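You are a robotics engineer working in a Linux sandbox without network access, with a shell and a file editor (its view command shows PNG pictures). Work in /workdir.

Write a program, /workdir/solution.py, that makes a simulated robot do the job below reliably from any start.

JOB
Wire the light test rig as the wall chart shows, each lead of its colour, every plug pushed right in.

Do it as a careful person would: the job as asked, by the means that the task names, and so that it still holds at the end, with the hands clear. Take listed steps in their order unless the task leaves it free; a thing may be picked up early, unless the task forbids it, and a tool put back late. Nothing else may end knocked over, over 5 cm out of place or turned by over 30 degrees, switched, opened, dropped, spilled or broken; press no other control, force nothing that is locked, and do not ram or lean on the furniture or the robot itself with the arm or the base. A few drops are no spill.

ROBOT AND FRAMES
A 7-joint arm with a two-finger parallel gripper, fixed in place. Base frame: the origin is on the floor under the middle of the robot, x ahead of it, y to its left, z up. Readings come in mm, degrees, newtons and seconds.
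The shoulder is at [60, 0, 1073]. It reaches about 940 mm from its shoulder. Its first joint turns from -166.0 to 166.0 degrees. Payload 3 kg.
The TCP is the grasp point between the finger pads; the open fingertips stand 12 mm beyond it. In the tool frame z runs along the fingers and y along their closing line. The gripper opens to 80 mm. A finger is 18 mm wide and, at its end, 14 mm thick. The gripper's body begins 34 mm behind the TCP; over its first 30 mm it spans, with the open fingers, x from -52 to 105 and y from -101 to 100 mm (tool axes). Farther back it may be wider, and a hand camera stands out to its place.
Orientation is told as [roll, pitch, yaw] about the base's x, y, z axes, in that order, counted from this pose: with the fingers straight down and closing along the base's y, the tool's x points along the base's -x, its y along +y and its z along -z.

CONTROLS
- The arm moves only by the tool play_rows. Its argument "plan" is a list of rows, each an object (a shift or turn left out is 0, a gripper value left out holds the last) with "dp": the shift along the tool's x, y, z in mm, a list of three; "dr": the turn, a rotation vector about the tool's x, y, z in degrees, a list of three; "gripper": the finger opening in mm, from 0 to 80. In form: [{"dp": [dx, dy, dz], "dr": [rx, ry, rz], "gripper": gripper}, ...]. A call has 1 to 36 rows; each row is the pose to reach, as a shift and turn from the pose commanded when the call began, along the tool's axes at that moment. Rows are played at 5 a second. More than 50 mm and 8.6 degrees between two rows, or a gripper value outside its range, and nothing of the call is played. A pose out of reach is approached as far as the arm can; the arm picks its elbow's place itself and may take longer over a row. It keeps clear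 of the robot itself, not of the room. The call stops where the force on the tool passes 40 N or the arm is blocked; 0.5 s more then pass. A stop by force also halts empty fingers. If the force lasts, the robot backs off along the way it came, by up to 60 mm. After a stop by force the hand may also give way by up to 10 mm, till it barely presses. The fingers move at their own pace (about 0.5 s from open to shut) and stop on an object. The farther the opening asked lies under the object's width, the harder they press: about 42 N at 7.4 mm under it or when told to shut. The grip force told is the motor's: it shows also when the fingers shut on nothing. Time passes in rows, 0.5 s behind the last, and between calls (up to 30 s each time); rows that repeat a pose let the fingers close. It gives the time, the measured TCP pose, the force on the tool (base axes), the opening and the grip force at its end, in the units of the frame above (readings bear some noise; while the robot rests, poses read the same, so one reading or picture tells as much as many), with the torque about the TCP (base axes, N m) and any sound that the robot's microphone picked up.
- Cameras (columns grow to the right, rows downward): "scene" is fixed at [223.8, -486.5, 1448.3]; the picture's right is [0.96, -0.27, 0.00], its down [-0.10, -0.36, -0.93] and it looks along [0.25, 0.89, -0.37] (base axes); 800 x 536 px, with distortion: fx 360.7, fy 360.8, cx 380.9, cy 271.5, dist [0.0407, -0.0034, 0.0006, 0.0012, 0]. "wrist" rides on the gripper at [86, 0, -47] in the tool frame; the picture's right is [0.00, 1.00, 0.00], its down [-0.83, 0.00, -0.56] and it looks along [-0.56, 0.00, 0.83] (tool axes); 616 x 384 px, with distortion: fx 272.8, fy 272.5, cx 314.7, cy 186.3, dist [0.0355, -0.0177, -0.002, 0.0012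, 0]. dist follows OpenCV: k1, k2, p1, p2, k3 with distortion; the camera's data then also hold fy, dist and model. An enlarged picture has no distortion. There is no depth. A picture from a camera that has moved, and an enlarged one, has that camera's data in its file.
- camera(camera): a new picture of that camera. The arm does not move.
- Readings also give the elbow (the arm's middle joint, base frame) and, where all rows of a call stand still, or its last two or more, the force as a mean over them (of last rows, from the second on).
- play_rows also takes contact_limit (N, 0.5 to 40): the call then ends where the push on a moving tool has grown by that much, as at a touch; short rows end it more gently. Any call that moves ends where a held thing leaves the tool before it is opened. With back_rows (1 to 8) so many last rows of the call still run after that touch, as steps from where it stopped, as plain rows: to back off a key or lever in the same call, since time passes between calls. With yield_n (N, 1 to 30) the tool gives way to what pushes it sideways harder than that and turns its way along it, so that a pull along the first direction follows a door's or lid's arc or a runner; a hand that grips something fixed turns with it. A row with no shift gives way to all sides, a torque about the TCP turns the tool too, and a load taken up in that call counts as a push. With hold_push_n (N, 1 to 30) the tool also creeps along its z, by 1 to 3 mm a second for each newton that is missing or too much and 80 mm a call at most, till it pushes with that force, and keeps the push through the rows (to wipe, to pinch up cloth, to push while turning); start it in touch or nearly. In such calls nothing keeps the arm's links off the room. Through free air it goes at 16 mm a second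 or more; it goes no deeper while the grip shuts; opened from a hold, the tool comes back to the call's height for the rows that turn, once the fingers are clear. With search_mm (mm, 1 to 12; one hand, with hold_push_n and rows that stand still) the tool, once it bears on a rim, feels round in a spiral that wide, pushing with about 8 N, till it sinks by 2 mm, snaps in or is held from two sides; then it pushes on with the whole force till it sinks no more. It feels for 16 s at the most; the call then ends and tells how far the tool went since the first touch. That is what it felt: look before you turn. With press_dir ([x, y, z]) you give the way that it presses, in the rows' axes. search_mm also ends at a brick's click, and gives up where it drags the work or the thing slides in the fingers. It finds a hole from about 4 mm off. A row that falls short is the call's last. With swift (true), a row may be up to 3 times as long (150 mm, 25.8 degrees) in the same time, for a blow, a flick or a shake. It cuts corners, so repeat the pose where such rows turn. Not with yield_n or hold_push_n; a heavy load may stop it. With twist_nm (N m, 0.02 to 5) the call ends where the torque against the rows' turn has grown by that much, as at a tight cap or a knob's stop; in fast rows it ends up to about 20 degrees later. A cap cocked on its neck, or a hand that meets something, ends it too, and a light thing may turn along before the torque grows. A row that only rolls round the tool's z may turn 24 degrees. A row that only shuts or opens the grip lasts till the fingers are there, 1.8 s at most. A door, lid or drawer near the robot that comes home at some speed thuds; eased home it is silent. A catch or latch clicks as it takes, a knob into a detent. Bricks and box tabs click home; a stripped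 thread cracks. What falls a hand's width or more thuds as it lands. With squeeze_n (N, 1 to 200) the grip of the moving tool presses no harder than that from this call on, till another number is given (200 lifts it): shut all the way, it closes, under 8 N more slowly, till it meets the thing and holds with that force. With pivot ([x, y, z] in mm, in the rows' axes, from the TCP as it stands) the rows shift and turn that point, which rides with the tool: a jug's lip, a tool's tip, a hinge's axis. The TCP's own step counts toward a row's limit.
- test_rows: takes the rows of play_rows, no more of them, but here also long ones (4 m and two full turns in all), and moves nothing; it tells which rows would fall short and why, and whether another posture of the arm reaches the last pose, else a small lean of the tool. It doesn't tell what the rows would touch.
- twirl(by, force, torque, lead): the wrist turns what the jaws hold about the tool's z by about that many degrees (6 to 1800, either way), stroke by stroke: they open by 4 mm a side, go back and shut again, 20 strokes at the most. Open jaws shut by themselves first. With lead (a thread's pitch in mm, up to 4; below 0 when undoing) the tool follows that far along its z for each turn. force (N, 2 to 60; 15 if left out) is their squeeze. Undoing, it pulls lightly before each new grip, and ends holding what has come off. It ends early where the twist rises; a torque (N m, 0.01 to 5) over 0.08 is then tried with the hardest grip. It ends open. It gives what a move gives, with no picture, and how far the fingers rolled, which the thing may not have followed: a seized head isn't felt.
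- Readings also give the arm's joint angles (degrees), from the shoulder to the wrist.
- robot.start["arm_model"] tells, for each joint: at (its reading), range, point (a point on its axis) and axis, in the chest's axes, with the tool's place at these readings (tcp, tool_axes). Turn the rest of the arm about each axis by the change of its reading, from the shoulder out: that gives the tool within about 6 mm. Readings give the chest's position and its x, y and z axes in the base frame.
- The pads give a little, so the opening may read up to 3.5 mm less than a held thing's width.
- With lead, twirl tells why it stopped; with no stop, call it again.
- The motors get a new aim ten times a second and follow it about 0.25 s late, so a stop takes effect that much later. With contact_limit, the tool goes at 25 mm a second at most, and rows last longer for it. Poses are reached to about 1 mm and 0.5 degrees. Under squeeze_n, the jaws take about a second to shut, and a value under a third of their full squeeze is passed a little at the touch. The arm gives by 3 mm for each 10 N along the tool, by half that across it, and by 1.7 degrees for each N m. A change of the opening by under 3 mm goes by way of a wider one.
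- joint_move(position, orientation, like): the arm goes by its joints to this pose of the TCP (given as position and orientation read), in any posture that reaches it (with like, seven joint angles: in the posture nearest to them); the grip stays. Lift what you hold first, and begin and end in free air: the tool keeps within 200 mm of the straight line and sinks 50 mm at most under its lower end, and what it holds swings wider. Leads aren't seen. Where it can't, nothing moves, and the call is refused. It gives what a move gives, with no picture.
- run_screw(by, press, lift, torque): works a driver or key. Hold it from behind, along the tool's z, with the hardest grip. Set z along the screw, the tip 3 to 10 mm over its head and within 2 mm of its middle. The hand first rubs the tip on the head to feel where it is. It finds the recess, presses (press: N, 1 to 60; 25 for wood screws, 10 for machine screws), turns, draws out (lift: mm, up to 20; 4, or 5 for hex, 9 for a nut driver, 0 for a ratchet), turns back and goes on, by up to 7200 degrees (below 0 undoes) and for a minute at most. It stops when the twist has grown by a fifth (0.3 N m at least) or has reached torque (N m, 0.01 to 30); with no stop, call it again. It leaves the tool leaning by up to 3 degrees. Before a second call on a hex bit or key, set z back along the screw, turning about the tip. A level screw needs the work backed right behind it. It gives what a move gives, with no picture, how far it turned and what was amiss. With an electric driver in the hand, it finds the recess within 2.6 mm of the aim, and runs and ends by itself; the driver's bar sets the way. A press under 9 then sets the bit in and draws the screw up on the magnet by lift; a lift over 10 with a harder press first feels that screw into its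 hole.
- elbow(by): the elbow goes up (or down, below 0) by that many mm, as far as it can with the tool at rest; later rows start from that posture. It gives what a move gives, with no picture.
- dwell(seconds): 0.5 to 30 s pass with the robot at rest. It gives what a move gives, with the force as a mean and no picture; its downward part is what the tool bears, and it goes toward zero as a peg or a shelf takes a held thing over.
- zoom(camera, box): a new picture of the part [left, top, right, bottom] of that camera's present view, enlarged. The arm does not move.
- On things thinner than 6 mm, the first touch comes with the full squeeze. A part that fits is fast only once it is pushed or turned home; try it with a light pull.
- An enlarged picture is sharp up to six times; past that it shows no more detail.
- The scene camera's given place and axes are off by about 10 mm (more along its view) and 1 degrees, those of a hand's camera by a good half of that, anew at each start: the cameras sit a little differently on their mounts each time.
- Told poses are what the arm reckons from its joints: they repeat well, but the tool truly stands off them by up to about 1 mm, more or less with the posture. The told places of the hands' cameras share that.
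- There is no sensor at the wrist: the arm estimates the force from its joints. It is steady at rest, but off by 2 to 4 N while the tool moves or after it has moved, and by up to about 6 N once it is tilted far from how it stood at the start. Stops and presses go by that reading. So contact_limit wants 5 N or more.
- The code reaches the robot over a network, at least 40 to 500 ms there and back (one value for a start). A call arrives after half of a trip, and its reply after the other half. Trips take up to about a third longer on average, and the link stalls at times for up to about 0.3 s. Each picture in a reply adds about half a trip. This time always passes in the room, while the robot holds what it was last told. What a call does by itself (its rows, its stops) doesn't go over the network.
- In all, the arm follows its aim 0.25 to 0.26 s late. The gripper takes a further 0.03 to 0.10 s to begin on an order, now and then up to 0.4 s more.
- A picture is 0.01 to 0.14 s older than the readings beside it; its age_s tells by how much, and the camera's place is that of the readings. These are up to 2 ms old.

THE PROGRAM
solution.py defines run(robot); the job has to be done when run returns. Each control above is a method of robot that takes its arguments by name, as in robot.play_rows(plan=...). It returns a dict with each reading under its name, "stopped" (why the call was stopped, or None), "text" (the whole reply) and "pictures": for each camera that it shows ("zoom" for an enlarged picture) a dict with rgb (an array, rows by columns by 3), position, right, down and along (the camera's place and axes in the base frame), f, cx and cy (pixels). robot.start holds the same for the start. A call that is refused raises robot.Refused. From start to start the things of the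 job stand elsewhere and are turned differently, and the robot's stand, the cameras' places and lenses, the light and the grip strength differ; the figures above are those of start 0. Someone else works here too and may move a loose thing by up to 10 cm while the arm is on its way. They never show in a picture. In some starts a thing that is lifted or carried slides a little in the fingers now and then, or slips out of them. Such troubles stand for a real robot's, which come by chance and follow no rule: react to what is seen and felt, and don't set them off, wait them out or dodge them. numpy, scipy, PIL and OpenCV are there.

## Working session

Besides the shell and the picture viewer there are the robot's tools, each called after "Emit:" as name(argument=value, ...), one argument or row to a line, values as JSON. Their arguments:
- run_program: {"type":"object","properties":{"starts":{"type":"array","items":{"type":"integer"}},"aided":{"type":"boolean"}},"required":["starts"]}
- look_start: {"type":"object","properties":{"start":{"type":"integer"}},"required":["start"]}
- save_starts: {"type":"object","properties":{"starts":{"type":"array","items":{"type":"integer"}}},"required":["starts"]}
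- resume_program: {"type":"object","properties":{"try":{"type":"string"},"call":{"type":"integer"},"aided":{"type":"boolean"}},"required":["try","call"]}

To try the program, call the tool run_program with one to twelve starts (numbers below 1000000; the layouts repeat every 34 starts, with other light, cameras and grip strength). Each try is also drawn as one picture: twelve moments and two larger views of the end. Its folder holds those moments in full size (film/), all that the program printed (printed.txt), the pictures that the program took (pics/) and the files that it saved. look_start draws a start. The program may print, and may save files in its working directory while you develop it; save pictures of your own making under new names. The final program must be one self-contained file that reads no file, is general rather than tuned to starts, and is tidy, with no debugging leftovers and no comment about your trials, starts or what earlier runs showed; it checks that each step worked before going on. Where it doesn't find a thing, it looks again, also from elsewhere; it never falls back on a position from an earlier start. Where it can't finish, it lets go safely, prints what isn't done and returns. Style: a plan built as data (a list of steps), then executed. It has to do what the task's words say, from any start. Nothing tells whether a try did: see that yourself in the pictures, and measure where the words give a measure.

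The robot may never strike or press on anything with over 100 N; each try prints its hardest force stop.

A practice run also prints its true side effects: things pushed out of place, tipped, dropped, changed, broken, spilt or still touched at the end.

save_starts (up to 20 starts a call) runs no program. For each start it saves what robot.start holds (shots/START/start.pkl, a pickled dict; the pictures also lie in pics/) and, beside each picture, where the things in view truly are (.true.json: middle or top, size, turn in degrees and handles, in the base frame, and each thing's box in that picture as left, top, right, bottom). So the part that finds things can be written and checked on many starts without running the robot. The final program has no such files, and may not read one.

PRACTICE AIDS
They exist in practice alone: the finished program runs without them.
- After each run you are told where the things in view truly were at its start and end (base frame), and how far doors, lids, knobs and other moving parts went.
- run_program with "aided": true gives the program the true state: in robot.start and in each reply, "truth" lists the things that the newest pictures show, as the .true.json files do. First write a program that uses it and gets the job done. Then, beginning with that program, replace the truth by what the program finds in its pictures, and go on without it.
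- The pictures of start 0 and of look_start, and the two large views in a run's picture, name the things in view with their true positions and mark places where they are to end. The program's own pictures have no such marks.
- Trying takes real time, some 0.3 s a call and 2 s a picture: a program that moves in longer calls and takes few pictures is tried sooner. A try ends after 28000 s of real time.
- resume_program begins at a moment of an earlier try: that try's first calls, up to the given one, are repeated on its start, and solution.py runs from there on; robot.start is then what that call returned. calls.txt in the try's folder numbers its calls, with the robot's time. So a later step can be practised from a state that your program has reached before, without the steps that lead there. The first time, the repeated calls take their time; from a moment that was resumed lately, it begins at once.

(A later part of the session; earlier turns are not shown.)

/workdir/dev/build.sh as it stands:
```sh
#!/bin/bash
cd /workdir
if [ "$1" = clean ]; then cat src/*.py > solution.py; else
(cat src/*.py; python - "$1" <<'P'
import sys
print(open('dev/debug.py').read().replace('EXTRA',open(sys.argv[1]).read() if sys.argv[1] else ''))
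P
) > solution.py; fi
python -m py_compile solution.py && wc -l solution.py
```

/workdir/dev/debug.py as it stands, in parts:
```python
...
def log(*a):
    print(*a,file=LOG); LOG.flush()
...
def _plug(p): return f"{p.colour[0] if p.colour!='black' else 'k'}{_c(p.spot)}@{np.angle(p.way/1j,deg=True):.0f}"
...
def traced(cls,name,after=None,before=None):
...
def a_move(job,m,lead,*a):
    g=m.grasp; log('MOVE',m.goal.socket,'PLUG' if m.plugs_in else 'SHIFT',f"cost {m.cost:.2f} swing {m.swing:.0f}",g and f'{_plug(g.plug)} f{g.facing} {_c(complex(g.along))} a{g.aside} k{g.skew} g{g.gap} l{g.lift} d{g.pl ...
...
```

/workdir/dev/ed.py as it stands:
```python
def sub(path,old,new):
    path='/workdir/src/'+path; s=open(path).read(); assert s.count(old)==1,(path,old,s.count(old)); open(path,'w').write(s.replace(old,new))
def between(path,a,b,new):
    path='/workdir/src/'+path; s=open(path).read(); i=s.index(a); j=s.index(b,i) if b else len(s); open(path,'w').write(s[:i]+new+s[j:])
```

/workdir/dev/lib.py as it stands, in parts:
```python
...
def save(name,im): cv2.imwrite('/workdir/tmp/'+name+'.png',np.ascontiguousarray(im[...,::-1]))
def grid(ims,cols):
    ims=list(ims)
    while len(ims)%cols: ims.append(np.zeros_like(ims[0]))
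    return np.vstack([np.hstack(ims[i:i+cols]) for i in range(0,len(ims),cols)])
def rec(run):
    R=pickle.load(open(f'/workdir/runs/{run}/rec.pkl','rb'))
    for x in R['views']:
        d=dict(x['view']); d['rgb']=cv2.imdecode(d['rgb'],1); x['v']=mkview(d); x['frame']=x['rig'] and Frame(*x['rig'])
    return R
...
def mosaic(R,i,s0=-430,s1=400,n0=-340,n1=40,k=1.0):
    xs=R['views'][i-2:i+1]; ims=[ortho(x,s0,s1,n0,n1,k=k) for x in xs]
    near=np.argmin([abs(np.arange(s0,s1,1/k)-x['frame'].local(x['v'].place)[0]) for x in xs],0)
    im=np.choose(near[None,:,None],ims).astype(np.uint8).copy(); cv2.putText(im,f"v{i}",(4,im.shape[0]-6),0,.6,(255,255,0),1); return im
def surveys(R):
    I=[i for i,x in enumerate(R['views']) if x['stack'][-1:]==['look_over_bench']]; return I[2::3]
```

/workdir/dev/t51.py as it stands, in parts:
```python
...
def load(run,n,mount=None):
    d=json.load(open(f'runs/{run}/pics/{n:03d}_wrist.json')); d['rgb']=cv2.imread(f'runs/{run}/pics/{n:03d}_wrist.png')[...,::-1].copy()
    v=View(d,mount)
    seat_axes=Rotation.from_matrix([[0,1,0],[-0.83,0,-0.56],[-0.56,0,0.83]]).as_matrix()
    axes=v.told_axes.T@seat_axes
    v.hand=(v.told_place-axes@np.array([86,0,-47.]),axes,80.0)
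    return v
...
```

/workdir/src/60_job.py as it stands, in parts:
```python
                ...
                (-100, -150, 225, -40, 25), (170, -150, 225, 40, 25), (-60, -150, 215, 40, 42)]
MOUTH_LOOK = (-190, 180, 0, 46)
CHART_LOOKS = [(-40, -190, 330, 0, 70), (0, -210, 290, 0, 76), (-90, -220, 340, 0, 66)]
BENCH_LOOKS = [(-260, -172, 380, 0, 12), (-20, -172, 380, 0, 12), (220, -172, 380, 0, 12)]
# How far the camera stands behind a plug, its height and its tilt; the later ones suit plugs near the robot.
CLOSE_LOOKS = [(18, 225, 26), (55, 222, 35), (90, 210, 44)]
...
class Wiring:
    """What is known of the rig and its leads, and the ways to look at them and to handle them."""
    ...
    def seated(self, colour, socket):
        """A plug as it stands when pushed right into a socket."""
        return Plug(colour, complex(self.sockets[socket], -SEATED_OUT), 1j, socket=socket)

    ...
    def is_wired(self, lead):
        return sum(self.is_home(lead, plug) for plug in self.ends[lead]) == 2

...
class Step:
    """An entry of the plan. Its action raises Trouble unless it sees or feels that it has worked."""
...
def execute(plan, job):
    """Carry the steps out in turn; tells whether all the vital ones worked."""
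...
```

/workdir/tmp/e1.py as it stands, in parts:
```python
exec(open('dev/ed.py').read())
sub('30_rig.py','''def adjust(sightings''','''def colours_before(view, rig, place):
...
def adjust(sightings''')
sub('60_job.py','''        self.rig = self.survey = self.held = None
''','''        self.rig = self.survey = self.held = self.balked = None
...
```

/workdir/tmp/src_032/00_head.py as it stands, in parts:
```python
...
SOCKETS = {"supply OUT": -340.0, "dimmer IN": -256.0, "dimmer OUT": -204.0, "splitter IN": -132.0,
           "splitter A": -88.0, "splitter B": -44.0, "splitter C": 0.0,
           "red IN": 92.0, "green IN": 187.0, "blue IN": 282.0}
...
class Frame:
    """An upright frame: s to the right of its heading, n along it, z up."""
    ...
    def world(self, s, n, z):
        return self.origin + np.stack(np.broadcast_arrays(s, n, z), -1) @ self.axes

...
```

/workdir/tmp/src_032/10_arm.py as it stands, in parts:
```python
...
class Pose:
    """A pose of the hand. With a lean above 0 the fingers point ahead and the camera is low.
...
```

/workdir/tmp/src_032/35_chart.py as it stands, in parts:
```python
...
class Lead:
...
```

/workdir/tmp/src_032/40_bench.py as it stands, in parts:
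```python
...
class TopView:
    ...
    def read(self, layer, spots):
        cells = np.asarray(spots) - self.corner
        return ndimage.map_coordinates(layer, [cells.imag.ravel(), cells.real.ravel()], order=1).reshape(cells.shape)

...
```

```bash
cd /workdir && cat > dev/ex6.py <<'E'
for _n in ('blocker',):
    traced(Wiring,_n,lambda job,r,*a: r and log('BLOCKER',_plug(r),r.socket))
traced(Wiring,'mending_move',lambda job,m,*a: m and a_move(job,m,None))
def _run(robot):
    job=Wiring(robot); CTX['job']=job
    o,h,so,mount=CAL
    job.rig=Frame(np.array(o),h); job.sockets=so; job.eye.mount=np.array(mount)
    job.leads=[Lead('black',('supply OUT','dimmer IN')),Lead('black',('dimmer OUT','splitter IN')),Lead('red',('splitter C','red IN')),Lead('green',('splitter A','green IN')),Lead('blue',('splitter B','blue IN'))]
    job.filled=set(SOCKETS)-{'splitter B','blue IN'}
    job.rest=Pose(job.rig.world(0,-200,330),job.rig.heading)
    job.balked=job.seated('blue','splitter B')
    execute([Step('x',partial(job.wire,job.leads[i])) for i in (4,2,3,0,1,4,2)]+[Step('w',job.withdraw)],job)
    print([job.is_wired(l) for l in job.leads])
E
python3 - <<'E'
import pickle
open('/workdir/tmp/ex6.py','w').write('CAL='+repr(pickle.load(open('/workdir/tmp/cal196.pkl','rb')))+'\n'+open('/workdir/dev/ex6.py').read())
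E
dev/build.sh tmp/ex6.py
```

```text
1491 solution.py
```

Emit:
resume_program(
  try="032_start196",
  call=311,
  aided=true,
)

```text
start 196: the program ran to its end; ended at 1159 s after 169 calls; force stops 0; side effects: none; picture: runs/033_start196/film.png
truly, at the start (base frame, mm): black test lead middle [188.0, 641.0, 743.0]; black barrel plug middle [102.0, 590.0, 747.0], turned 136.0 degrees; black barrel plug middle [139.0, 554.0, 747.0], turned 136.0 degrees; black test lead middle [415.0, 608.0, 743.0]; black barrel plug middle [315.0, 619.0, 747.0], turned 99.0 degrees; black barrel plug middle [325.0, 568.0, 747.0], turned 99.0 degrees; green test lead middle [613.0, 429.0, 743.0]; green barrel plug middle [550.0, 365.0, 747.0], turned 171.0 degrees; green barrel plug middle [601.0, 357.0, 747.0], turned 171.0 degrees; blue test lead middle [656.0, 243.0, 743.0]; blue barrel plug middle [588.0, 143.0, 747.0], turned 158.0 degrees; blue barrel plug middle [636.0, 124.0, 747.0], turned 158.0 degrees; red test lead middle [476.0, 537.0, 743.0]; red barrel plug middle [373.0, 485.0, 747.0], turned 169.0 degrees; red barrel plug middle [424.0, 475.0, 747.0], turned 169.0 degrees
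truly, at the end (base frame, mm): black test lead middle [281.0, 671.0, 762.0]; black barrel plug middle [375.0, 708.0, 782.0], turned -45.0 degrees; black barrel plug middle [316.0, 767.0, 782.0], turned -45.0 degrees; black test lead middle [375.0, 577.0, 762.0]; black barrel plug middle [463.0, 620.0, 782.0], turned -45.0 degrees; black barrel plug middle [412.0, 671.0, 782.0], turned -45.0 degrees; green test lead middle [543.0, 453.0, 762.0]; green barrel plug middle [688.0, 395.0, 781.0], turned -46.0 degrees; green barrel plug middle [494.0, 588.0, 782.0], turned -42.0 degrees; blue test lead middle [603.0, 430.0, 776.0]; blue barrel plug middle [755.0, 328.0, 782.0], turned 135.0 degrees; blue barrel plug middle [525.0, 558.0, 782.0], turned -45.0 degrees; red test lead middle [523.0, 498.0, 764.0]; red barrel plug middle [556.0, 527.0, 782.0], turned -45.0 degrees; red barrel plug middle [621.0, 462.0, 782.0], turned -45.0 degrees
[np.True_, np.True_, np.True_, np.True_, np.True_]
```

```bash
cd /workdir && grep -v "TEXT" runs/033_start196/log.txt | cut -c1-210 | head -150
```

```text
   #1 t786 look_over_bench play3  at 220.2,-110.6,305.0 w79.7 f[-1.  1.  1.] q[ 43  39 -21  65   5  99 -21]  
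   #3 t790 look_over_bench play9  at -21.3,-110.6,305.0 w79.7 f[-1.  0.  1.] q[ 60  32 -16  75   8  96  -1]  
   #5 t793 look_over_bench play8  at -259.6,-111.6,305.4 w79.7 f[-1.  1.  1.] q[ 72  46 -10  52  14 104  19]  
SURVEY v2 r(5,-35)@-170:0.89 b(42,-135)@78:1.33 b(307,-258)@-144:1.33 | IN supUT:1.0,2 dimIN:1.0,2 dimUT:1.0,2 splIN:1.0,2 spl C:0.9,2 redIN:1.0,2 spl A:0.6,2 greIN:1.0,1 | TW 33 47 
   #7 t797 mending_move/blocker play9  at -45.2,-97.0,152.9 w79.7 f[-2.  1.  0.] q[ 67  26 -16 115  12  28  -1]  
BLOCKER r(-0,-10)@0 splitter C
MOVE splitter C SHIFT cost 0.00 swing 0 r(-0,-12)@0 f1 (-6,0) a0.0 k0.0 g4.0 l0.7 d0.0
   #9 t800 pick play10  at 0.4,-17.8,73.7 w21.8 f[-2. -0.  1.] q[ 58  45 -12  98  18  22 -10]  
   #10 t803 pick play11 {'contact_limit': 7} at -0.1,-19.0,49.4 w21.8 f[-1.  1.  1.] q[ 57  48 -10  97  18  20 -10]  
   #11 t805 pick play4  at -0.3,-19.1,49.5 w13.1 f[-1. -1.  1.] q[ 58  48 -11  97  18  20  -9]  
   #12 t809 pick play17  at 0.1,-57.6,79.8 w13.1 f[-1. -0. -1.] q[ 58  39 -11 108  18  18 -10]  {'heard': 'pop'}
   #13 t812 lay_down/carry play11  at -11.8,-124.3,114.8 w13.1 f[-2. -2. -1.] q[ 55  26  -5 124  18  16 -27]  
   #14 t814 lay_down play6  at -11.4,-123.4,32.7 w13.1 f[-2.  0.  1.] q[ 49  37   1 121  21   7 -31]  
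   #15 t817 lay_down play8 {'contact_limit': 7} at -12.2,-123.5,18.0 w13.1 f[-3. -2.  7.] q[ 49  39   1 120  21   5 -31] stopped in row 8: the force on the tool changed by as much as was asked; the commanded po
   #16 t818 lay_down/let_go play4  at -12.1,-123.4,18.1 w24.1 f[-1. -0.  1.] q[ 49  39   1 120  21   5 -31]  
   #17 t820 lay_down/let_go/rise play3  at -11.8,-123.4,35.0 w24.1 f[-2.  0. -1.] q[ 50  37   0 121  21   6 -30]  
   #18 t822 lay_down/let_go/rise play4  at -11.7,-123.4,35.3 w54.2 f[-3.  0. -1.] q[ 50  37   0 121  21   6 -30]  
   #19 t824 lay_down/let_go/rise play6  at -11.8,-123.6,165.1 w54.2 f[-2.  0. -1.] q[ 54  20  -5 125  15  20 -24]  
   #20 t826 look_over_bench play9  at 219.4,-110.1,305.1 w79.9 f[-1. -1.  1.] q[ 42  39 -19  65   4  99 -21]  
   #22 t829 look_over_bench play8  at -20.8,-109.9,304.9 w79.9 f[-1.  0.  0.] q[ 57  32 -12  75   6  96   0]  
   #24 t832 look_over_bench play8  at -260.3,-110.9,306.3 w79.9 f[-1.  1.  1.] q[ 70  46  -6  51  12 104  20]  
SURVEY v6 r(-35,-154)@92:1.24 b(41,-135)@78:1.30 b(306,-259)@-144:1.33 | IN supUT:1.0,2 dimIN:1.0,2 dimUT:1.0,2 splIN:1.0,2 redIN:1.0,2 spl A:1.0,2 greIN:1.0,1 | TW 33 47 
MOVE splitter B PLUG cost 0.60 swing 144 b(306,-259)@-144 f1 (-6,0) a-8 k10 g6 l0.7 d0.0
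   #26 t839 look_closer play22  at 349.7,-300.8,168.1 w79.9 f[-2.  0.  1.] q[ 46  17 -40 127  29  42  75]  
   #27 t841 look_closer join0 {'position': [600.5, 76.6, 908.1], 'orientation': [-0.1, 8.1, -89.2], 'like': [8.05588506469013, 0.0, 0.0, 127.2, 0.0, 42.3, 97.2417949274734]} at 349.7,-300.7,167.8 w79.9 f[-1. -0
   #29 t843 look_closer/look_from_aside play6  at 443.2,-203.3,167.2 w79.9 f[-2.  0.  0.] q[ 6 33 -1 96 12 50 87]  
   DIP -2 true [(90, 7.0)] base 135
  v8 MOVE splitter B PLUG cost 0.60 swing 144 b(306,-258)@-144 f1 (-6,0) a-8 k10 g6 l0.7 d0
   #31 t847 pick play12  at 297.5,-259.8,38.8 w45.0 f[-1.  0.  1.] q[ 42  35 -23 122  -4  31 114]  
   #32 t850 pick play11 {'contact_limit': 7} at 297.6,-260.3,14.7 w45.0 f[-1.  1.  2.] q[ 51  41 -31 121  11  30 104]  
   #33 t852 pick play4  at 297.6,-260.3,14.7 w13.1 f[-2.  1.  2.] q[ 51  41 -31 121  11  30 104]  
   #34 t854 pick play7  at 297.1,-259.8,46.5 w13.1 f[-1. -0. -0.] q[ 53  37 -34 122   9  33 105]  
   #35 t860 insert/push_in/carry play27  at -44.1,-84.5,115.3 w13.0 f[-1.  0. -0.] q[ 45  31   5 115 -12  18  15]  
   #36 t863 insert/push_in play8  at -44.2,-40.4,49.9 w13.0 f[-2. -0.  1.] q[ 46  44   4 102 -13  18  15]  
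   #37 t866 insert/push_in play13 {'contact_limit': 6} at -44.1,-21.6,49.4 w13.0 f[-4.  1. -1.] q[ 46  47   5  98 -13  20  14] stopped in row 10: the force on the tool changed by as much as was asked; the comma
   #38 t874 insert/push_in play10 {'hold_push_n': 20, 'search_mm': 5} at -44.2,-15.2,49.7 w13.0 f[ -3. -10.   0.] q[ 45  48   5  95 -12  23  14] stopped in row 10: it sank and bears again, or is held from two s
   #39 t876 insert/let_go play4  at -44.2,-15.1,49.7 w23.9 f[-2. -2. -1.] q[ 45  48   5  95 -12  23  14]  
   #40 t877 insert/let_go/rise play3  at -44.4,-27.1,67.3 w23.9 f[-3. -0. -1.] q[ 45  44   6  99 -12  23  14]  
   #41 t879 insert/let_go/rise play4  at -44.4,-27.1,67.3 w54.0 f[-3.  0. -2.] q[ 45  44   6  99 -12  23  14]  
   #42 t881 insert/let_go/rise play5  at -44.7,-44.9,165.0 w54.0 f[-2. -0. -0.] q[ 44  31   7 105 -10  30  13]  
   #43 t883 look_over_bench play9  at -260.5,-112.8,304.7 w79.9 f[0. 0. 0.] q[ 58  46  16  52  -2 102  26]  
   #45 t886 look_over_bench play8  at -19.9,-111.0,304.7 w79.9 f[-1.  0.  0.] q[40 31 11 76 -4 96  6]  
   #47 t889 look_over_bench play8  at 219.7,-110.6,304.2 w79.9 f[-1.  0.  1.] q[ 26  38   4  65  -8  99 -14]  
SURVEY v11 b(-42,-135)@139:0.95 r(-35,-157)@96:1.25 | IN supUT:1.0,2 dimIN:1.0,2 dimUT:1.0,2 splIN:1.0,2 redIN:0.9,2 spl A:1.0,2 greIN:0.9,1 spl B:0.8,2 | TW 33 47 
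MOVE blue IN SHIFT cost 6.52 swing 221 b(-42,-135)@139 f1 (-66,32) a0.0 k0 g4.0 l0.7 d0.0
   #49 t894 look_closer play16  at -35.2,-106.9,167.9 w79.9 f[-1. -0.  1.] q[ 31  28  23 107 -25  50 -67]  
  v12 MOVE blue IN SHIFT cost 6.50 swing 223 b(-43,-136)@137 f1 (-66,30) a0.0 k0 g4.0 l0.7 d0.0
   #51 t898 pick play9  at 23.2,-109.1,36.3 w14.0 f[-1.  0.  1.] q[ 27  42  18 107 -21  35 -71]  
   #52 t900 pick play10 {'contact_limit': 7} at 23.7,-108.3,12.5 w14.0 f[-1. -0.  1.] q[ 28  45  17 106 -22  32 -71]  
   #53 t902 pick play4  at 23.7,-108.3,12.5 w2.5 f[-1. -0.  1.] q[ 28  45  17 106 -22  32 -71]  
   #54 t904 pick play6  at 23.1,-109.6,29.3 w2.5 f[-2. -0. -1.] q[ 28  42  17 107 -22  34 -70]  
   #55 t907 lay_down play11  at 129.0,-120.0,30.0 w2.5 f[-3.  0. -0.] q[ 18  42  18 108 -21  34 -81]  
   #56 t910 lay_down play8 {'contact_limit': 7} at 128.9,-120.8,13.3 w2.5 f[-1. -0.  1.] q[ 18  44  16 107 -22  33 -80]  
   #57 t912 lay_down/let_go play4  at 129.0,-120.8,13.3 w23.6 f[-1. -0. -1.] q[ 19  44  16 107 -22  32 -80]  
   #58 t913 lay_down/let_go/rise play3  at 128.8,-120.6,31.6 w23.6 f[-2. -1. -0.] q[ 18  42  17 108 -21  34 -81]  
   #59 t915 lay_down/let_go/rise play4  at 128.8,-120.6,31.5 w53.6 f[-2. -1. -0.] q[ 18  42  17 108 -21  34 -81]  
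   #60 t917 lay_down/let_go/rise play6  at 129.0,-120.7,164.8 w53.6 f[-2.  0. -0.] q[ 13  27  24 110 -15  46 -85]  
   #61 t920 look_over_bench play15  at 219.4,-111.1,304.4 w79.6 f[-2.  0.  0.] q[ 25  37   7  66  -9  99 -13]  
   #63 t924 look_over_bench play8  at -19.8,-110.8,304.3 w79.6 f[-0.  0.  0.] q[38 32 14 76 -5 96  7]  
   #65 t927 look_over_bench play9  at -260.8,-111.1,305.2 w79.6 f[-1.  1.  1.] q[ 57  47  19  51  -4 103  28]  
SURVEY v15 r(-36,-156)@96:1.24 b(155,-156)@-150:1.32 | IN supUT:1.0,2 dimIN:1.0,3 dimUT:1.0,2 splIN:1.0,2 redIN:1.0,2 spl A:1.0,2 greIN:1.0,2 spl B:0.8,2 | TW 33 47 
MOVE blue IN SHIFT cost 3.08 swing 150 b(155,-156)@-150 f-1 (0,0) a0 k0 g4.5 l0.7 d0.0
   #67 t931 look_closer play13  at 124.0,-103.9,166.7 w79.6 f[-1.  1.  1.] q[ 27  31  12  99 -13  58 -30]  
  v16 MOVE blue IN SHIFT cost 3.08 swing 152 b(153,-155)@-152 f-1 (0,0) a0 k0 g4.5 l0.7 d0.0
   #69 t934 pick play9  at 153.3,-155.7,36.7 w22.9 f[-2.  1.  0.] q[ 22  36  10 115 -12  30 -33]  
   #70 t938 pick play11 {'contact_limit': 7} at 153.4,-154.7,12.7 w22.9 f[-1. -0.  1.] q[ 22  40   9 114 -13  28 -32]  
   #71 t939 pick play4  at 153.2,-154.6,12.7 w13.1 f[-2. -1.  1.] q[ 22  40   9 114 -13  27 -32]  
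   #72 t942 pick play7  at 153.6,-155.5,44.8 w13.1 f[-1.  0. -1.] q[ 21  35  10 116 -12  30 -33]  
   #73 t946 lay_down/carry play21  at 197.1,-132.6,114.9 w13.1 f[-2. -1.  0.] q[   0   35   31  108  -26   44 -135]  
   #74 t948 lay_down play6  at 196.7,-133.2,30.5 w13.1 f[-1.  0. -0.] q[   5   44   25  106  -29   36 -133]  
   #75 t951 lay_down play8 {'contact_limit': 7} at 196.8,-132.6,13.8 w13.1 f[-1.  1.  1.] q[   6   46   24  105  -30   35 -132]  
   #76 t953 lay_down/let_go play4  at 196.6,-132.6,12.7 w24.1 f[-2.  1.  1.] q[   6   47   24  105  -30   35 -132]  
   #77 t954 lay_down/let_go/rise play3  at 196.5,-132.9,31.1 w24.1 f[-1. -1. -1.] q[   5   44   25  106  -29   36 -132]  
   #78 t956 lay_down/let_go/rise play4  at 196.5,-132.9,31.1 w54.2 f[-1. -1. -1.] q[   5   44   25  106  -29   36 -132]  
   #79 t958 lay_down/let_go/rise play6  at 196.2,-132.6,165.3 w54.2 f[-1. -0. -0.] q[  -1   30   33  108  -22   48 -137]  
   #80 t963 look_over_bench play22  at 219.2,-110.7,304.1 w79.9 f[-2. -0.  1.] q[ 23  38  10  66 -11  99 -13]  
   #82 t966 look_over_bench play8  at -20.4,-110.9,304.4 w79.9 f[-1.  0.  1.] q[36 32 17 76 -6 96  8]  
   #84 t969 look_over_bench play8  at -260.0,-110.4,304.9 w79.9 f[-1.  0.  1.] q[ 56  48  21  50  -6 104  28]  
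SURVEY v19 r(-36,-156)@95:1.23 b(195,-156)@-126:1.24 | IN supUT:1.0,2 dimIN:1.0,2 dimUT:1.0,2 splIN:1.0,2 redIN:1.0,2 spl A:1.0,2 greIN:1.0,2 spl B:0.9,2 | TW 33 47 
MOVE blue IN PLUG cost 0.33 swing 126 b(195,-156)@-126 f1 (-6,0) a0 k10 g6 l0.7 d0.0
   #86 t975 look_closer play19  at 248.7,-182.7,165.9 w79.9 f[-3. -1.  0.] q[ 25  21  -4 116  15  43  82]  
   #88 t977 look_closer/look_from_aside play6  at 307.9,-60.7,166.6 w79.9 f[-2. -0. -0.] q[24 43 -4 79 13 58 84]  
   DIP 0 true [(90, 7.0)] base 136
  v21 MOVE blue IN PLUG cost 0.33 swing 126 b(195,-157)@-126 f1 (-6,0) a0 k10 g6 l0.7 d0
   #90 t981 pick play12  at 192.0,-153.4,39.4 w29.5 f[-1. -0.  1.] q[ 52  41 -21 110  -3  36 109]  
   #91 t984 pick play11 {'contact_limit': 7} at 191.7,-153.8,14.8 w29.5 f[-2. -1.  2.] q[ 54  44 -23 109   1  34 107]  
   #92 t986 pick play4  at 191.6,-153.9,14.7 w13.0 f[-2. -0.  2.] q[ 54  44 -23 109   1  34 107]  
   #93 t988 pick play7  at 191.0,-154.4,46.8 w13.0 f[-1.  0. -1.] q[ 55  40 -24 111   0  36 106]  
   #94 t994 insert/push_in/carry play22  at 281.3,-83.2,115.8 w12.8 f[-3. -1. -0.] q[  6  39  17 103  -9  25 -19]  
   #95 t996 insert/push_in play8  at 281.8,-40.7,48.7 w12.8 f[-3. -1.  0.] q[ 11  52  14  90 -11  25 -17]  
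   #96 t998 insert/push_in play13 {'contact_limit': 6} at 281.8,-24.7,49.6 w12.8 f[-2. -1.  0.] q[ 12  54  15  85 -10  28 -18] stopped in row 9: the force on the tool changed by as much as was asked; the comman
   #97 t1007 insert/push_in play10 {'hold_push_n': 20, 'search_mm': 5} at 281.7,-17.2,49.2 w12.8 f[-2. -9.  1.] q[ 13  56  15  81 -10  31 -17] stopped in row 10: it sank and bears again, or is held from two sid
   #98 t1009 insert/let_go play4  at 281.7,-17.2,49.2 w23.8 f[-2. -1. -0.] q[ 13  56  15  81 -10  31 -17]  
   #99 t1010 insert/let_go/rise play3  at 281.7,-29.2,66.8 w23.8 f[-3. -0.  0.] q[ 12  52  14  86 -10  30 -16]  
   #100 t1012 insert/let_go/rise play4  at 281.7,-29.2,66.7 w53.8 f[-3. -1.  0.] q[ 12  52  14  86 -10  30 -16]  
   #101 t1014 insert/let_go/rise play5  at 282.3,-47.6,164.8 w53.8 f[-3. -1. -1.] q[  9  39  17  93  -8  36 -18]  
   #102 t1016 look_over_bench play8  at 218.5,-110.9,304.7 w79.7 f[-1.  0.  0.] q[ 20  38  14  66 -13  99 -12]  
   #104 t1019 look_over_bench play8  at -20.6,-109.4,304.3 w79.7 f[-2. -0. -0.] q[34 33 20 75 -8 96  9]  
   #106 t1022 look_over_bench play8  at -260.0,-111.2,304.9 w79.7 f[-1.  0.  0.] q[ 54  49  24  50  -7 104  28]  
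SURVEY v24 r(-35,-156)@95:1.25 | IN supUT:1.0,2 dimIN:1.0,2 dimUT:1.0,3 splIN:1.0,2 redIN:0.8,2 spl A:1.0,2 greIN:1.0,2 spl B:0.9,2 bluIN:1.0,2 | TW 33 47 
MOVE splitter C SHIFT cost 2.04 swing -95 r(-35,-156)@95 f1 (14,0) a0 k0 g4.5 l0.7 d0.0
   #108 t1027 look_closer play16  at -95.2,-162.1,166.4 w79.7 f[-2.  1.  1.] q[ 26  23  33 117 -29  48 -62]  
   #109 t1029 look_closer join0 {'position': [384.1, 489.3, 906.4], 'orientation': [-0.1, 8.4, 140.0], 'like': [56.47511977275539, 0.0, 0.0, 117.0, 0.0, 47.9, -83.53948854461746]} at -95.3,-162.0,166.2 w79.7 f[
  v25 MOVE splitter C SHIFT cost 2.04 swing -95 r(-35,-157)@95 f1 (14,0) a0 k0 g4.5 l0.7 d0.0
   #111 t1032 pick play8  at -49.4,-158.1,36.8 w22.9 f[-2. -0. -0.] q[ 47  34   4 118  -6  27 -84]  
   #112 t1035 pick play11 {'contact_limit': 7} at -49.7,-158.0,12.9 w22.9 f[-1.  1.  1.] q[ 49  38   3 117  -5  25 -85]  
   #113 t1037 pick play4  at -49.6,-158.1,13.0 w12.8 f[-1. -0.  0.] q[ 48  38   4 118  -4  25 -85]  
   #114 t1039 pick play7  at -49.3,-158.2,44.4 w12.8 f[-2.  1. -1.] q[ 48  33   4 119  -5  28 -85]  
   #115 t1043 lay_down/carry play14  at -98.0,-167.4,115.1 w12.8 f[-1. -0. -1.] q[ 60  24  -3 120   2  36 -35]  
   #116 t1045 lay_down play6  at -98.2,-168.4,30.9 w12.8 f[-1. -0. -0.] q[ 59  35  -2 118   2  27 -35]  
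   #117 t1047 lay_down play8 {'contact_limit': 7} at -97.7,-167.6,13.3 w12.8 f[-2. -0. -0.] q[ 59  37  -2 118   2  25 -34]  
   #118 t1049 lay_down/let_go play4  at -97.7,-167.6,13.4 w23.8 f[-3.  0.  0.] q[ 59  37  -2 118   2  25 -34]  
   #119 t1050 lay_down/let_go/rise play3  at -97.5,-168.1,31.4 w23.8 f[-2. -1. -1.] q[ 58  35  -1 119   2  26 -35]  
   #120 t1052 lay_down/let_go/rise play4  at -97.4,-168.1,31.3 w53.8 f[-1. -1. -1.] q[ 58  35  -1 119   2  26 -35]  
   #121 t1054 lay_down/let_go/rise play6  at -98.5,-167.1,164.7 w53.8 f[-2. -0.  0.] q[ 60  19  -3 120   1  41 -34]  
   #122 t1057 look_over_bench play10  at -260.4,-111.4,304.6 w79.7 f[-1. -0.  1.] q[ 68  46  -2  50  10 104  21]  
   #124 t1060 look_over_bench play8  at -20.0,-111.2,305.1 w79.7 f[-1.  0.  0.] q[ 56  31 -11  76   6  96   1]  
   #126 t1062 look_over_bench play8  at 219.2,-110.0,304.8 w79.7 f[-2. -0. -0.] q[ 39  38 -15  65   2  99 -20]  
SURVEY v28 r(-74,-173)@64:1.27 | IN supUT:1.0,2 dimIN:1.0,3 dimUT:1.1,2 splIN:1.0,2 redIN:0.8,2 spl A:1.0,2 greIN:1.0,2 spl B:1.0,2 bluIN:0.9,2 | TW 33 47 
MOVE splitter C SHIFT cost 4.54 swing -64 r(-74,-173)@64 f1 (14,0) a0 k30 g4.5 l0.7 d0.0
   #128 t1068 look_closer play16  at -133.8,-178.1,167.3 w79.7 f[-2.  1. -0.] q[ 57  19   5 119 -14  45 -67]  
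  v29 MOVE splitter C SHIFT cost 4.39 swing -64 r(-74,-173)@64 f1 (14,0) a0 k15 g4.5 l0.7 d0.0
   #130 t1071 pick play9  at -87.1,-166.3,36.6 w28.1 f[-2.  0.  0.] q[ 53  34   3 119  -4  27 -66]  
   #131 t1074 pick play10 {'contact_limit': 7} at -87.3,-167.0,12.7 w28.1 f[-2.  1.  0.] q[ 53  37   3 118  -4  25 -65]  
   #132 t1076 pick play4  at -87.4,-167.1,12.7 w13.3 f[-2.  1.  0.] q[ 53  37   3 118  -4  25 -65]  
   #133 t1078 pick play7  at -87.1,-165.9,44.9 w13.3 f[-2.  0. -1.] q[ 52  33   4 119  -4  28 -66]  
   #134 t1081 lay_down/carry play12  at -23.1,-123.8,115.3 w13.3 f[-3. -2. -0.] q[ 52  28  -3 113   2  38 -42]  
   #135 t1083 lay_down play6  at -23.2,-123.1,30.6 w13.3 f[-2.  0.  0.] q[ 52  39  -3 111   4  30 -43]  
   #136 t1085 lay_down play8 {'contact_limit': 7} at -23.1,-122.9,14.5 w13.3 f[-1. -1.  3.] q[ 52  41  -3 110   4  29 -43]  
   #137 t1087 lay_down/let_go play4  at -22.9,-123.0,13.5 w24.3 f[-2. -1.  0.] q[ 52  41  -3 110   4  29 -43]  
   #138 t1088 lay_down/let_go/rise play3  at -23.0,-123.0,30.8 w24.3 f[-2. -0. -1.] q[ 52  39  -3 111   4  30 -43]  
   #139 t1090 lay_down/let_go/rise play4  at -23.1,-123.1,30.7 w54.4 f[-2. -0. -0.] q[ 52  39  -3 111   4  30 -43]  
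   #140 t1092 lay_down/let_go/rise play6  at -22.4,-123.0,165.6 w54.4 f[-2. -0. -0.] q[ 52  23  -3 112   2  44 -42]  
   #141 t1095 look_over_bench play10  at -260.3,-112.3,304.7 w79.9 f[-1.  0.  1.] q[ 68  46  -3  50  10 104  21]  
   #143 t1098 look_over_bench play8  at -20.5,-112.2,304.1 w79.9 f[-1. -0. -1.] q[ 57  31 -11  76   6  95   0]  
   #145 t1101 look_over_bench play8  at 219.3,-111.1,305.6 w79.9 f[-2.  0. -0.] q[ 40  38 -16  66   2  98 -20]  
SURVEY v32 r(-9,-150)@76:1.24 | IN supUT:1.0,2 dimIN:1.0,3 dimUT:1.0,2 splIN:1.1,2 redIN:0.8,2 spl A:1.0,2 greIN:1.0,1 spl B:1.0,2 bluIN:0.9,2 | TW 33 47 
MOVE splitter C PLUG cost 1.42 swing -76 r(-9,-150)@76 f1 (-6,0) a0 k0 g6 l4.7 d0.0
   #147 t1105 look_closer play14  at -66.8,-135.9,166.5 w79.9 f[-2. -1. -0.] q[ 55  24   0 111 -10  49 -59]  
   #149 t1108 look_closer/look_from_aside play6  at -98.8,-267.5,166.8 w79.9 f[-2.  0.  0.] q[ 58   6   4 137 -12  42 -51]  
   DIP -4 true [(90, 7.0)] base 135
  v34 MOVE splitter C PLUG cost 1.31 swing -76 r(-9,-150)@76 f1 (-6,0) a0 k0 g6 l4.7 d0
   #151 t1112 pick play12  at -4.1,-151.2,42.1 w25.6 f[-2.  1.  0.] q[ 37  34   9 119  25  26 -99]  
   #152 t1115 pick play10 {'contact_limit': 7} at -3.6,-151.6,18.9 w25.6 f[-2.  0.  0.] q[  38   37    8  118   28   24 -102]  
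   #153 t1116 pick play4  at -3.6,-151.6,18.9 w13.0 f[-3.  1. -0.] q[  38   37    8  118   28   24 -102]  
   #154 t1119 pick play7  at -3.4,-152.1,50.6 w13.0 f[-2. -1. -1.] q[  39   33    8  120   26   26 -100]  
   #155 t1123 insert/push_in/carry play17  at -0.5,-82.7,115.3 w12.8 f[-2. -1. -1.] q[ 67  32 -19 115  24  20 -15]  
   #156 t1125 insert/push_in play8  at 0.3,-41.4,53.2 w12.8 f[-2. -2. -0.] q[ 62  45 -15 102  26  19 -15]  
   #157 t1128 insert/push_in play13 {'contact_limit': 6} at -0.3,-22.2,52.9 w12.8 f[-2.  1. -1.] q[ 61  48 -15  98  25  22 -15] stopped in row 10: the force on the tool changed by as much as was asked; the comm
   #158 t1140 insert/push_in play10 {'hold_push_n': 20, 'search_mm': 5} at -0.1,-15.7,53.2 w12.8 f[-4. -9. -0.] q[ 59  48 -14  95  24  26 -14] stopped in row 10: it sank and bears again, or is held from two sid
```

```bash
cd /workdir && python3 - <<'E'
exec(open('dev/lib.py').read())
R=rec('033_start196')
ims=[mosaic(R,i,s0=-200,s1=340,n0=-300,n1=50,k=1.1) for i in surveys(R)]
save('a',grid(ims,3))
E
```

```text
(no output)
```

View /workdir/tmp/a.png

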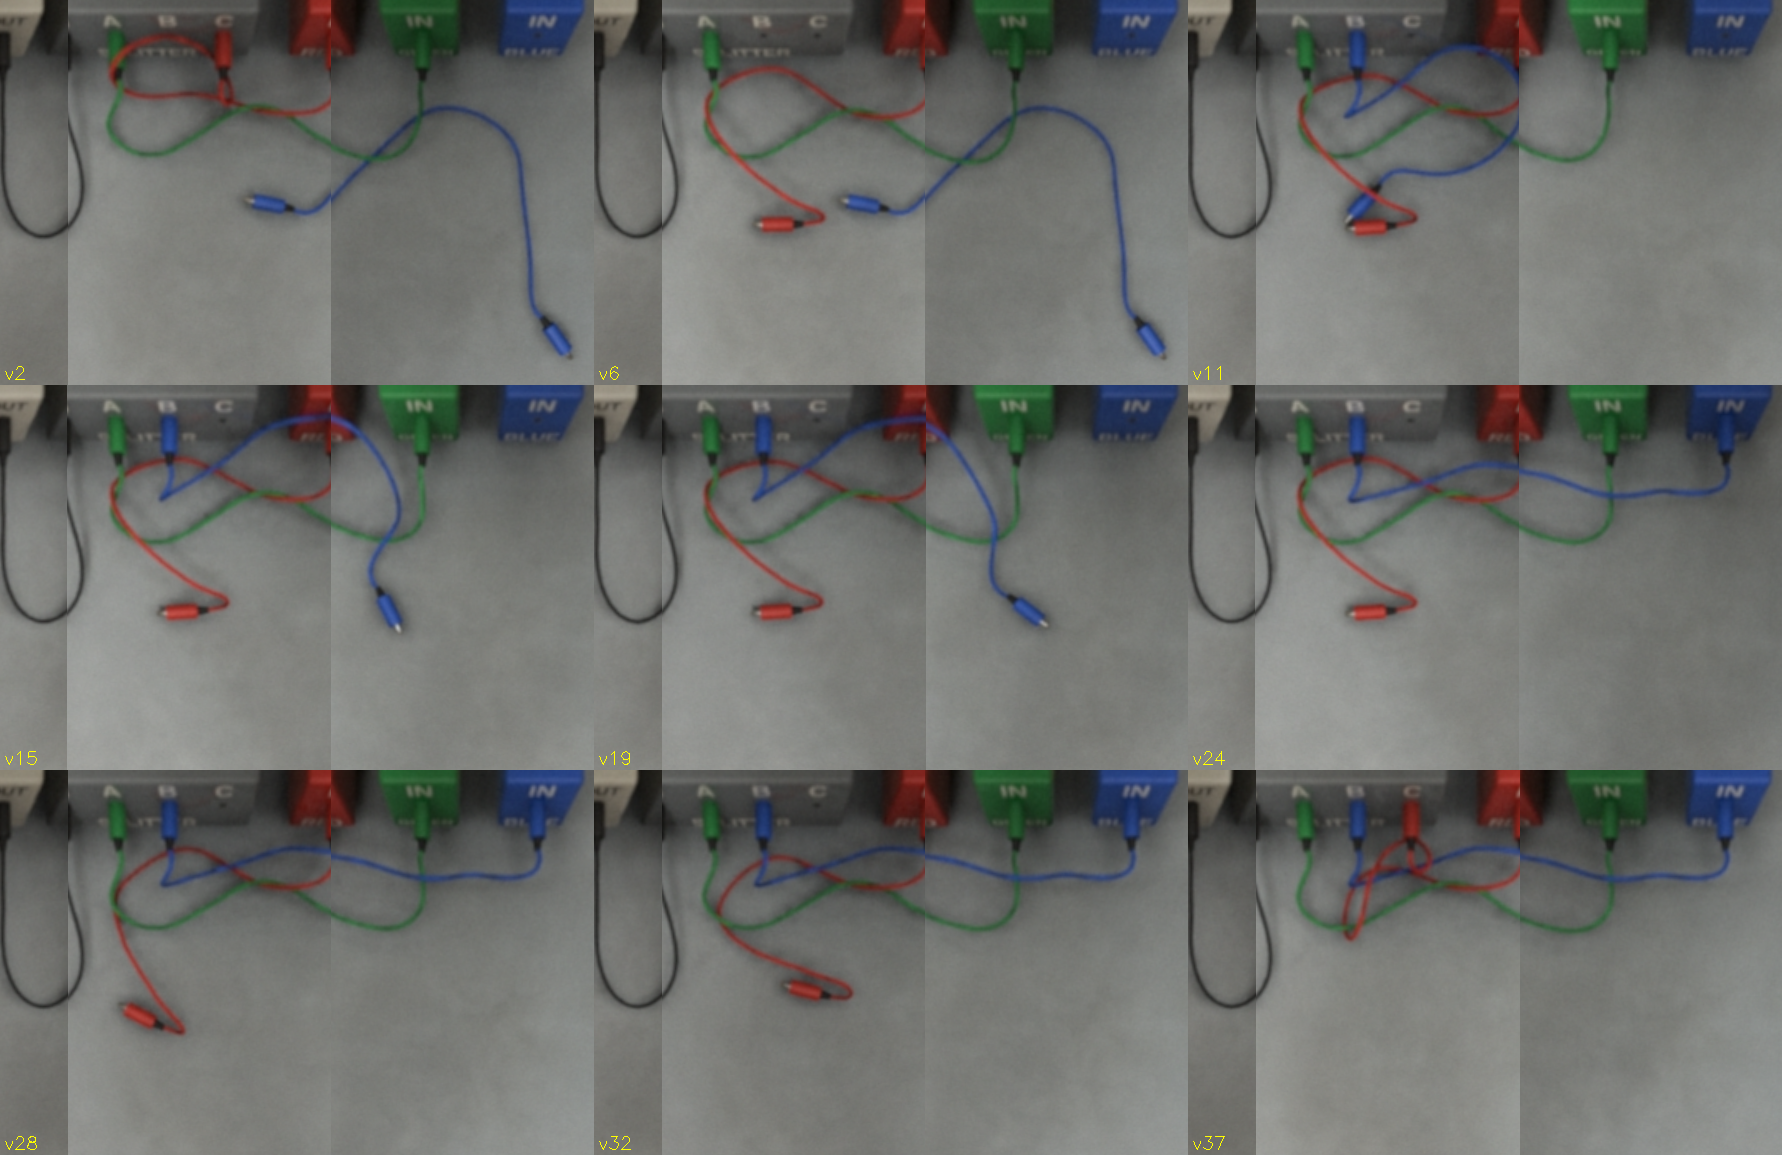

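```bash
cd /workdir && cat > tmp/e2.py <<'E'
exec(open('dev/ed.py').read())
sub('60_job.py','''MOUTH_LOOK = (-190, 180, 0, 46)
''','')
sub('60_job.py','''# How far the camera stands behind a plug''','''MOUTH_LOOK = (-190, 180, 0, 46)       # the same without s, to look into any one socket
# How far the camera stands behind a plug''')
E
python3 tmp/e2.py && dev/build.sh clean && diff tmp/solution_032.py solution.py; awk 'length>120' solution.py; python3 - <<'E'
import ast,re
src=open('/workdir/solution.py').read(); t=ast.parse(src)
names=set()
for n in ast.walk(t):
    if isinstance(n,(ast.FunctionDef,ast.ClassDef)): names.add(n.name)
    if isinstance(n,ast.Name) and n.id.isupper(): names.add(n.id)
    if isinstance(n,ast.alias): names.add(n.asname or n.name)
    if isinstance(n,ast.Attribute) and isinstance(n.ctx,ast.Store): names.add(n.attr)
print('used once:',[x for x in names if len(re.findall(r'\b'+re.escape(x)+r'\b',src))<2])
print(re.findall(r'open\(|truth|pickle|imwrite|imread',src))
E
```

```text
1403 solution.py
356a357,366
> def colours_before(view, rig, place):
>     """The colours that show right before a socket, apart from the black of its own hole."""
>     along, up = np.mgrid[-10:11, -10:11]
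>     rgb = view.sample(rig.world(place + along, -3, SOCKET_Z + up)).astype(np.float32)
>     tinted, shade = purity(rgb) / (rgb + 15) > 0.22, rgb.max(-1)
>     dark = (shade < 0.55 * np.median(shade)) & ~ndimage.binary_dilation(tinted.any(-1), iterations=2)
>     shares = [*tinted.mean((0, 1)), dark.mean() - 0.08]
>     return {colour for colour, share in zip(COLOURS, shares) if share > 0.08}
> 
> 
935a946
> MOUTH_LOOK = (-190, 180, 0, 46)       # the same without s, to look into any one socket
971c982
<         self.rig = self.survey = self.held = None
---
>         self.rig = self.survey = self.held = self.balked = None
1116,1117c1127,1141
<     def choose_move(self, lead):
<         """The next move: plugs that sit amiss are seen to first, then the lead's plugs go toward their sockets."""
---
>     def blocker(self, lead):
>         """The seated plug of another lead whose cable is seen across a socket that has just balked a push."""
>         goal, self.balked = self.balked, None
>         if not goal:
>             return None
>         place = goal.spot.real
>         colours = colours_before(self.look_from(place, *MOUTH_LOOK), self.rig, place)
>         return min((plug for other in self.leads for plug in self.ends[other]
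>                     if other is not lead and plug.socket and plug.colour in colours
>                     and abs(plug.spot - goal.spot) < CABLE_LENGTHS[plug.colour] / 2),
>                    key=lambda plug: abs(plug.spot - goal.spot), default=None)
> 
>     def mending_move(self, lead):
>         """A move for a plug that sits amiss, or None. A loose one is pressed home; others are drawn out."""
>         blocker = self.blocker(lead)
1120,1121c1144,1145
<                 stray = plug.socket not in (None, *other.sockets)
<                 if stray or other is lead and plug.socket and not self.is_home(lead, plug):
---
>                 unwanted = plug is blocker or plug.socket not in (None, *other.sockets)
>                 if unwanted or other is lead and plug.socket and not self.is_home(lead, plug):
1122a1147
>                     mate = next((end for end in self.ends[other] if end is not plug), plug)
1124c1149,1153
<                     return Move(plug, plug, plug.tail, grasp=grasp, plugs_in=not stray)
---
>                     return Move(plug, plug, mate.tail, grasp=grasp, plugs_in=not unwanted)
>         return None
> 
>     def choose_move(self, lead):
>         """The handiest move that brings one of the lead's loose plugs toward its socket."""
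1261a1291
>             self.balked = self.held.goal
1303c1333
<                 planner, move = self.planner(), self.choose_move(lead)
---
>                 planner, move = self.planner(), self.mending_move(lead) or self.choose_move(lead)
used once: ['__str__', 'run']
[]
```

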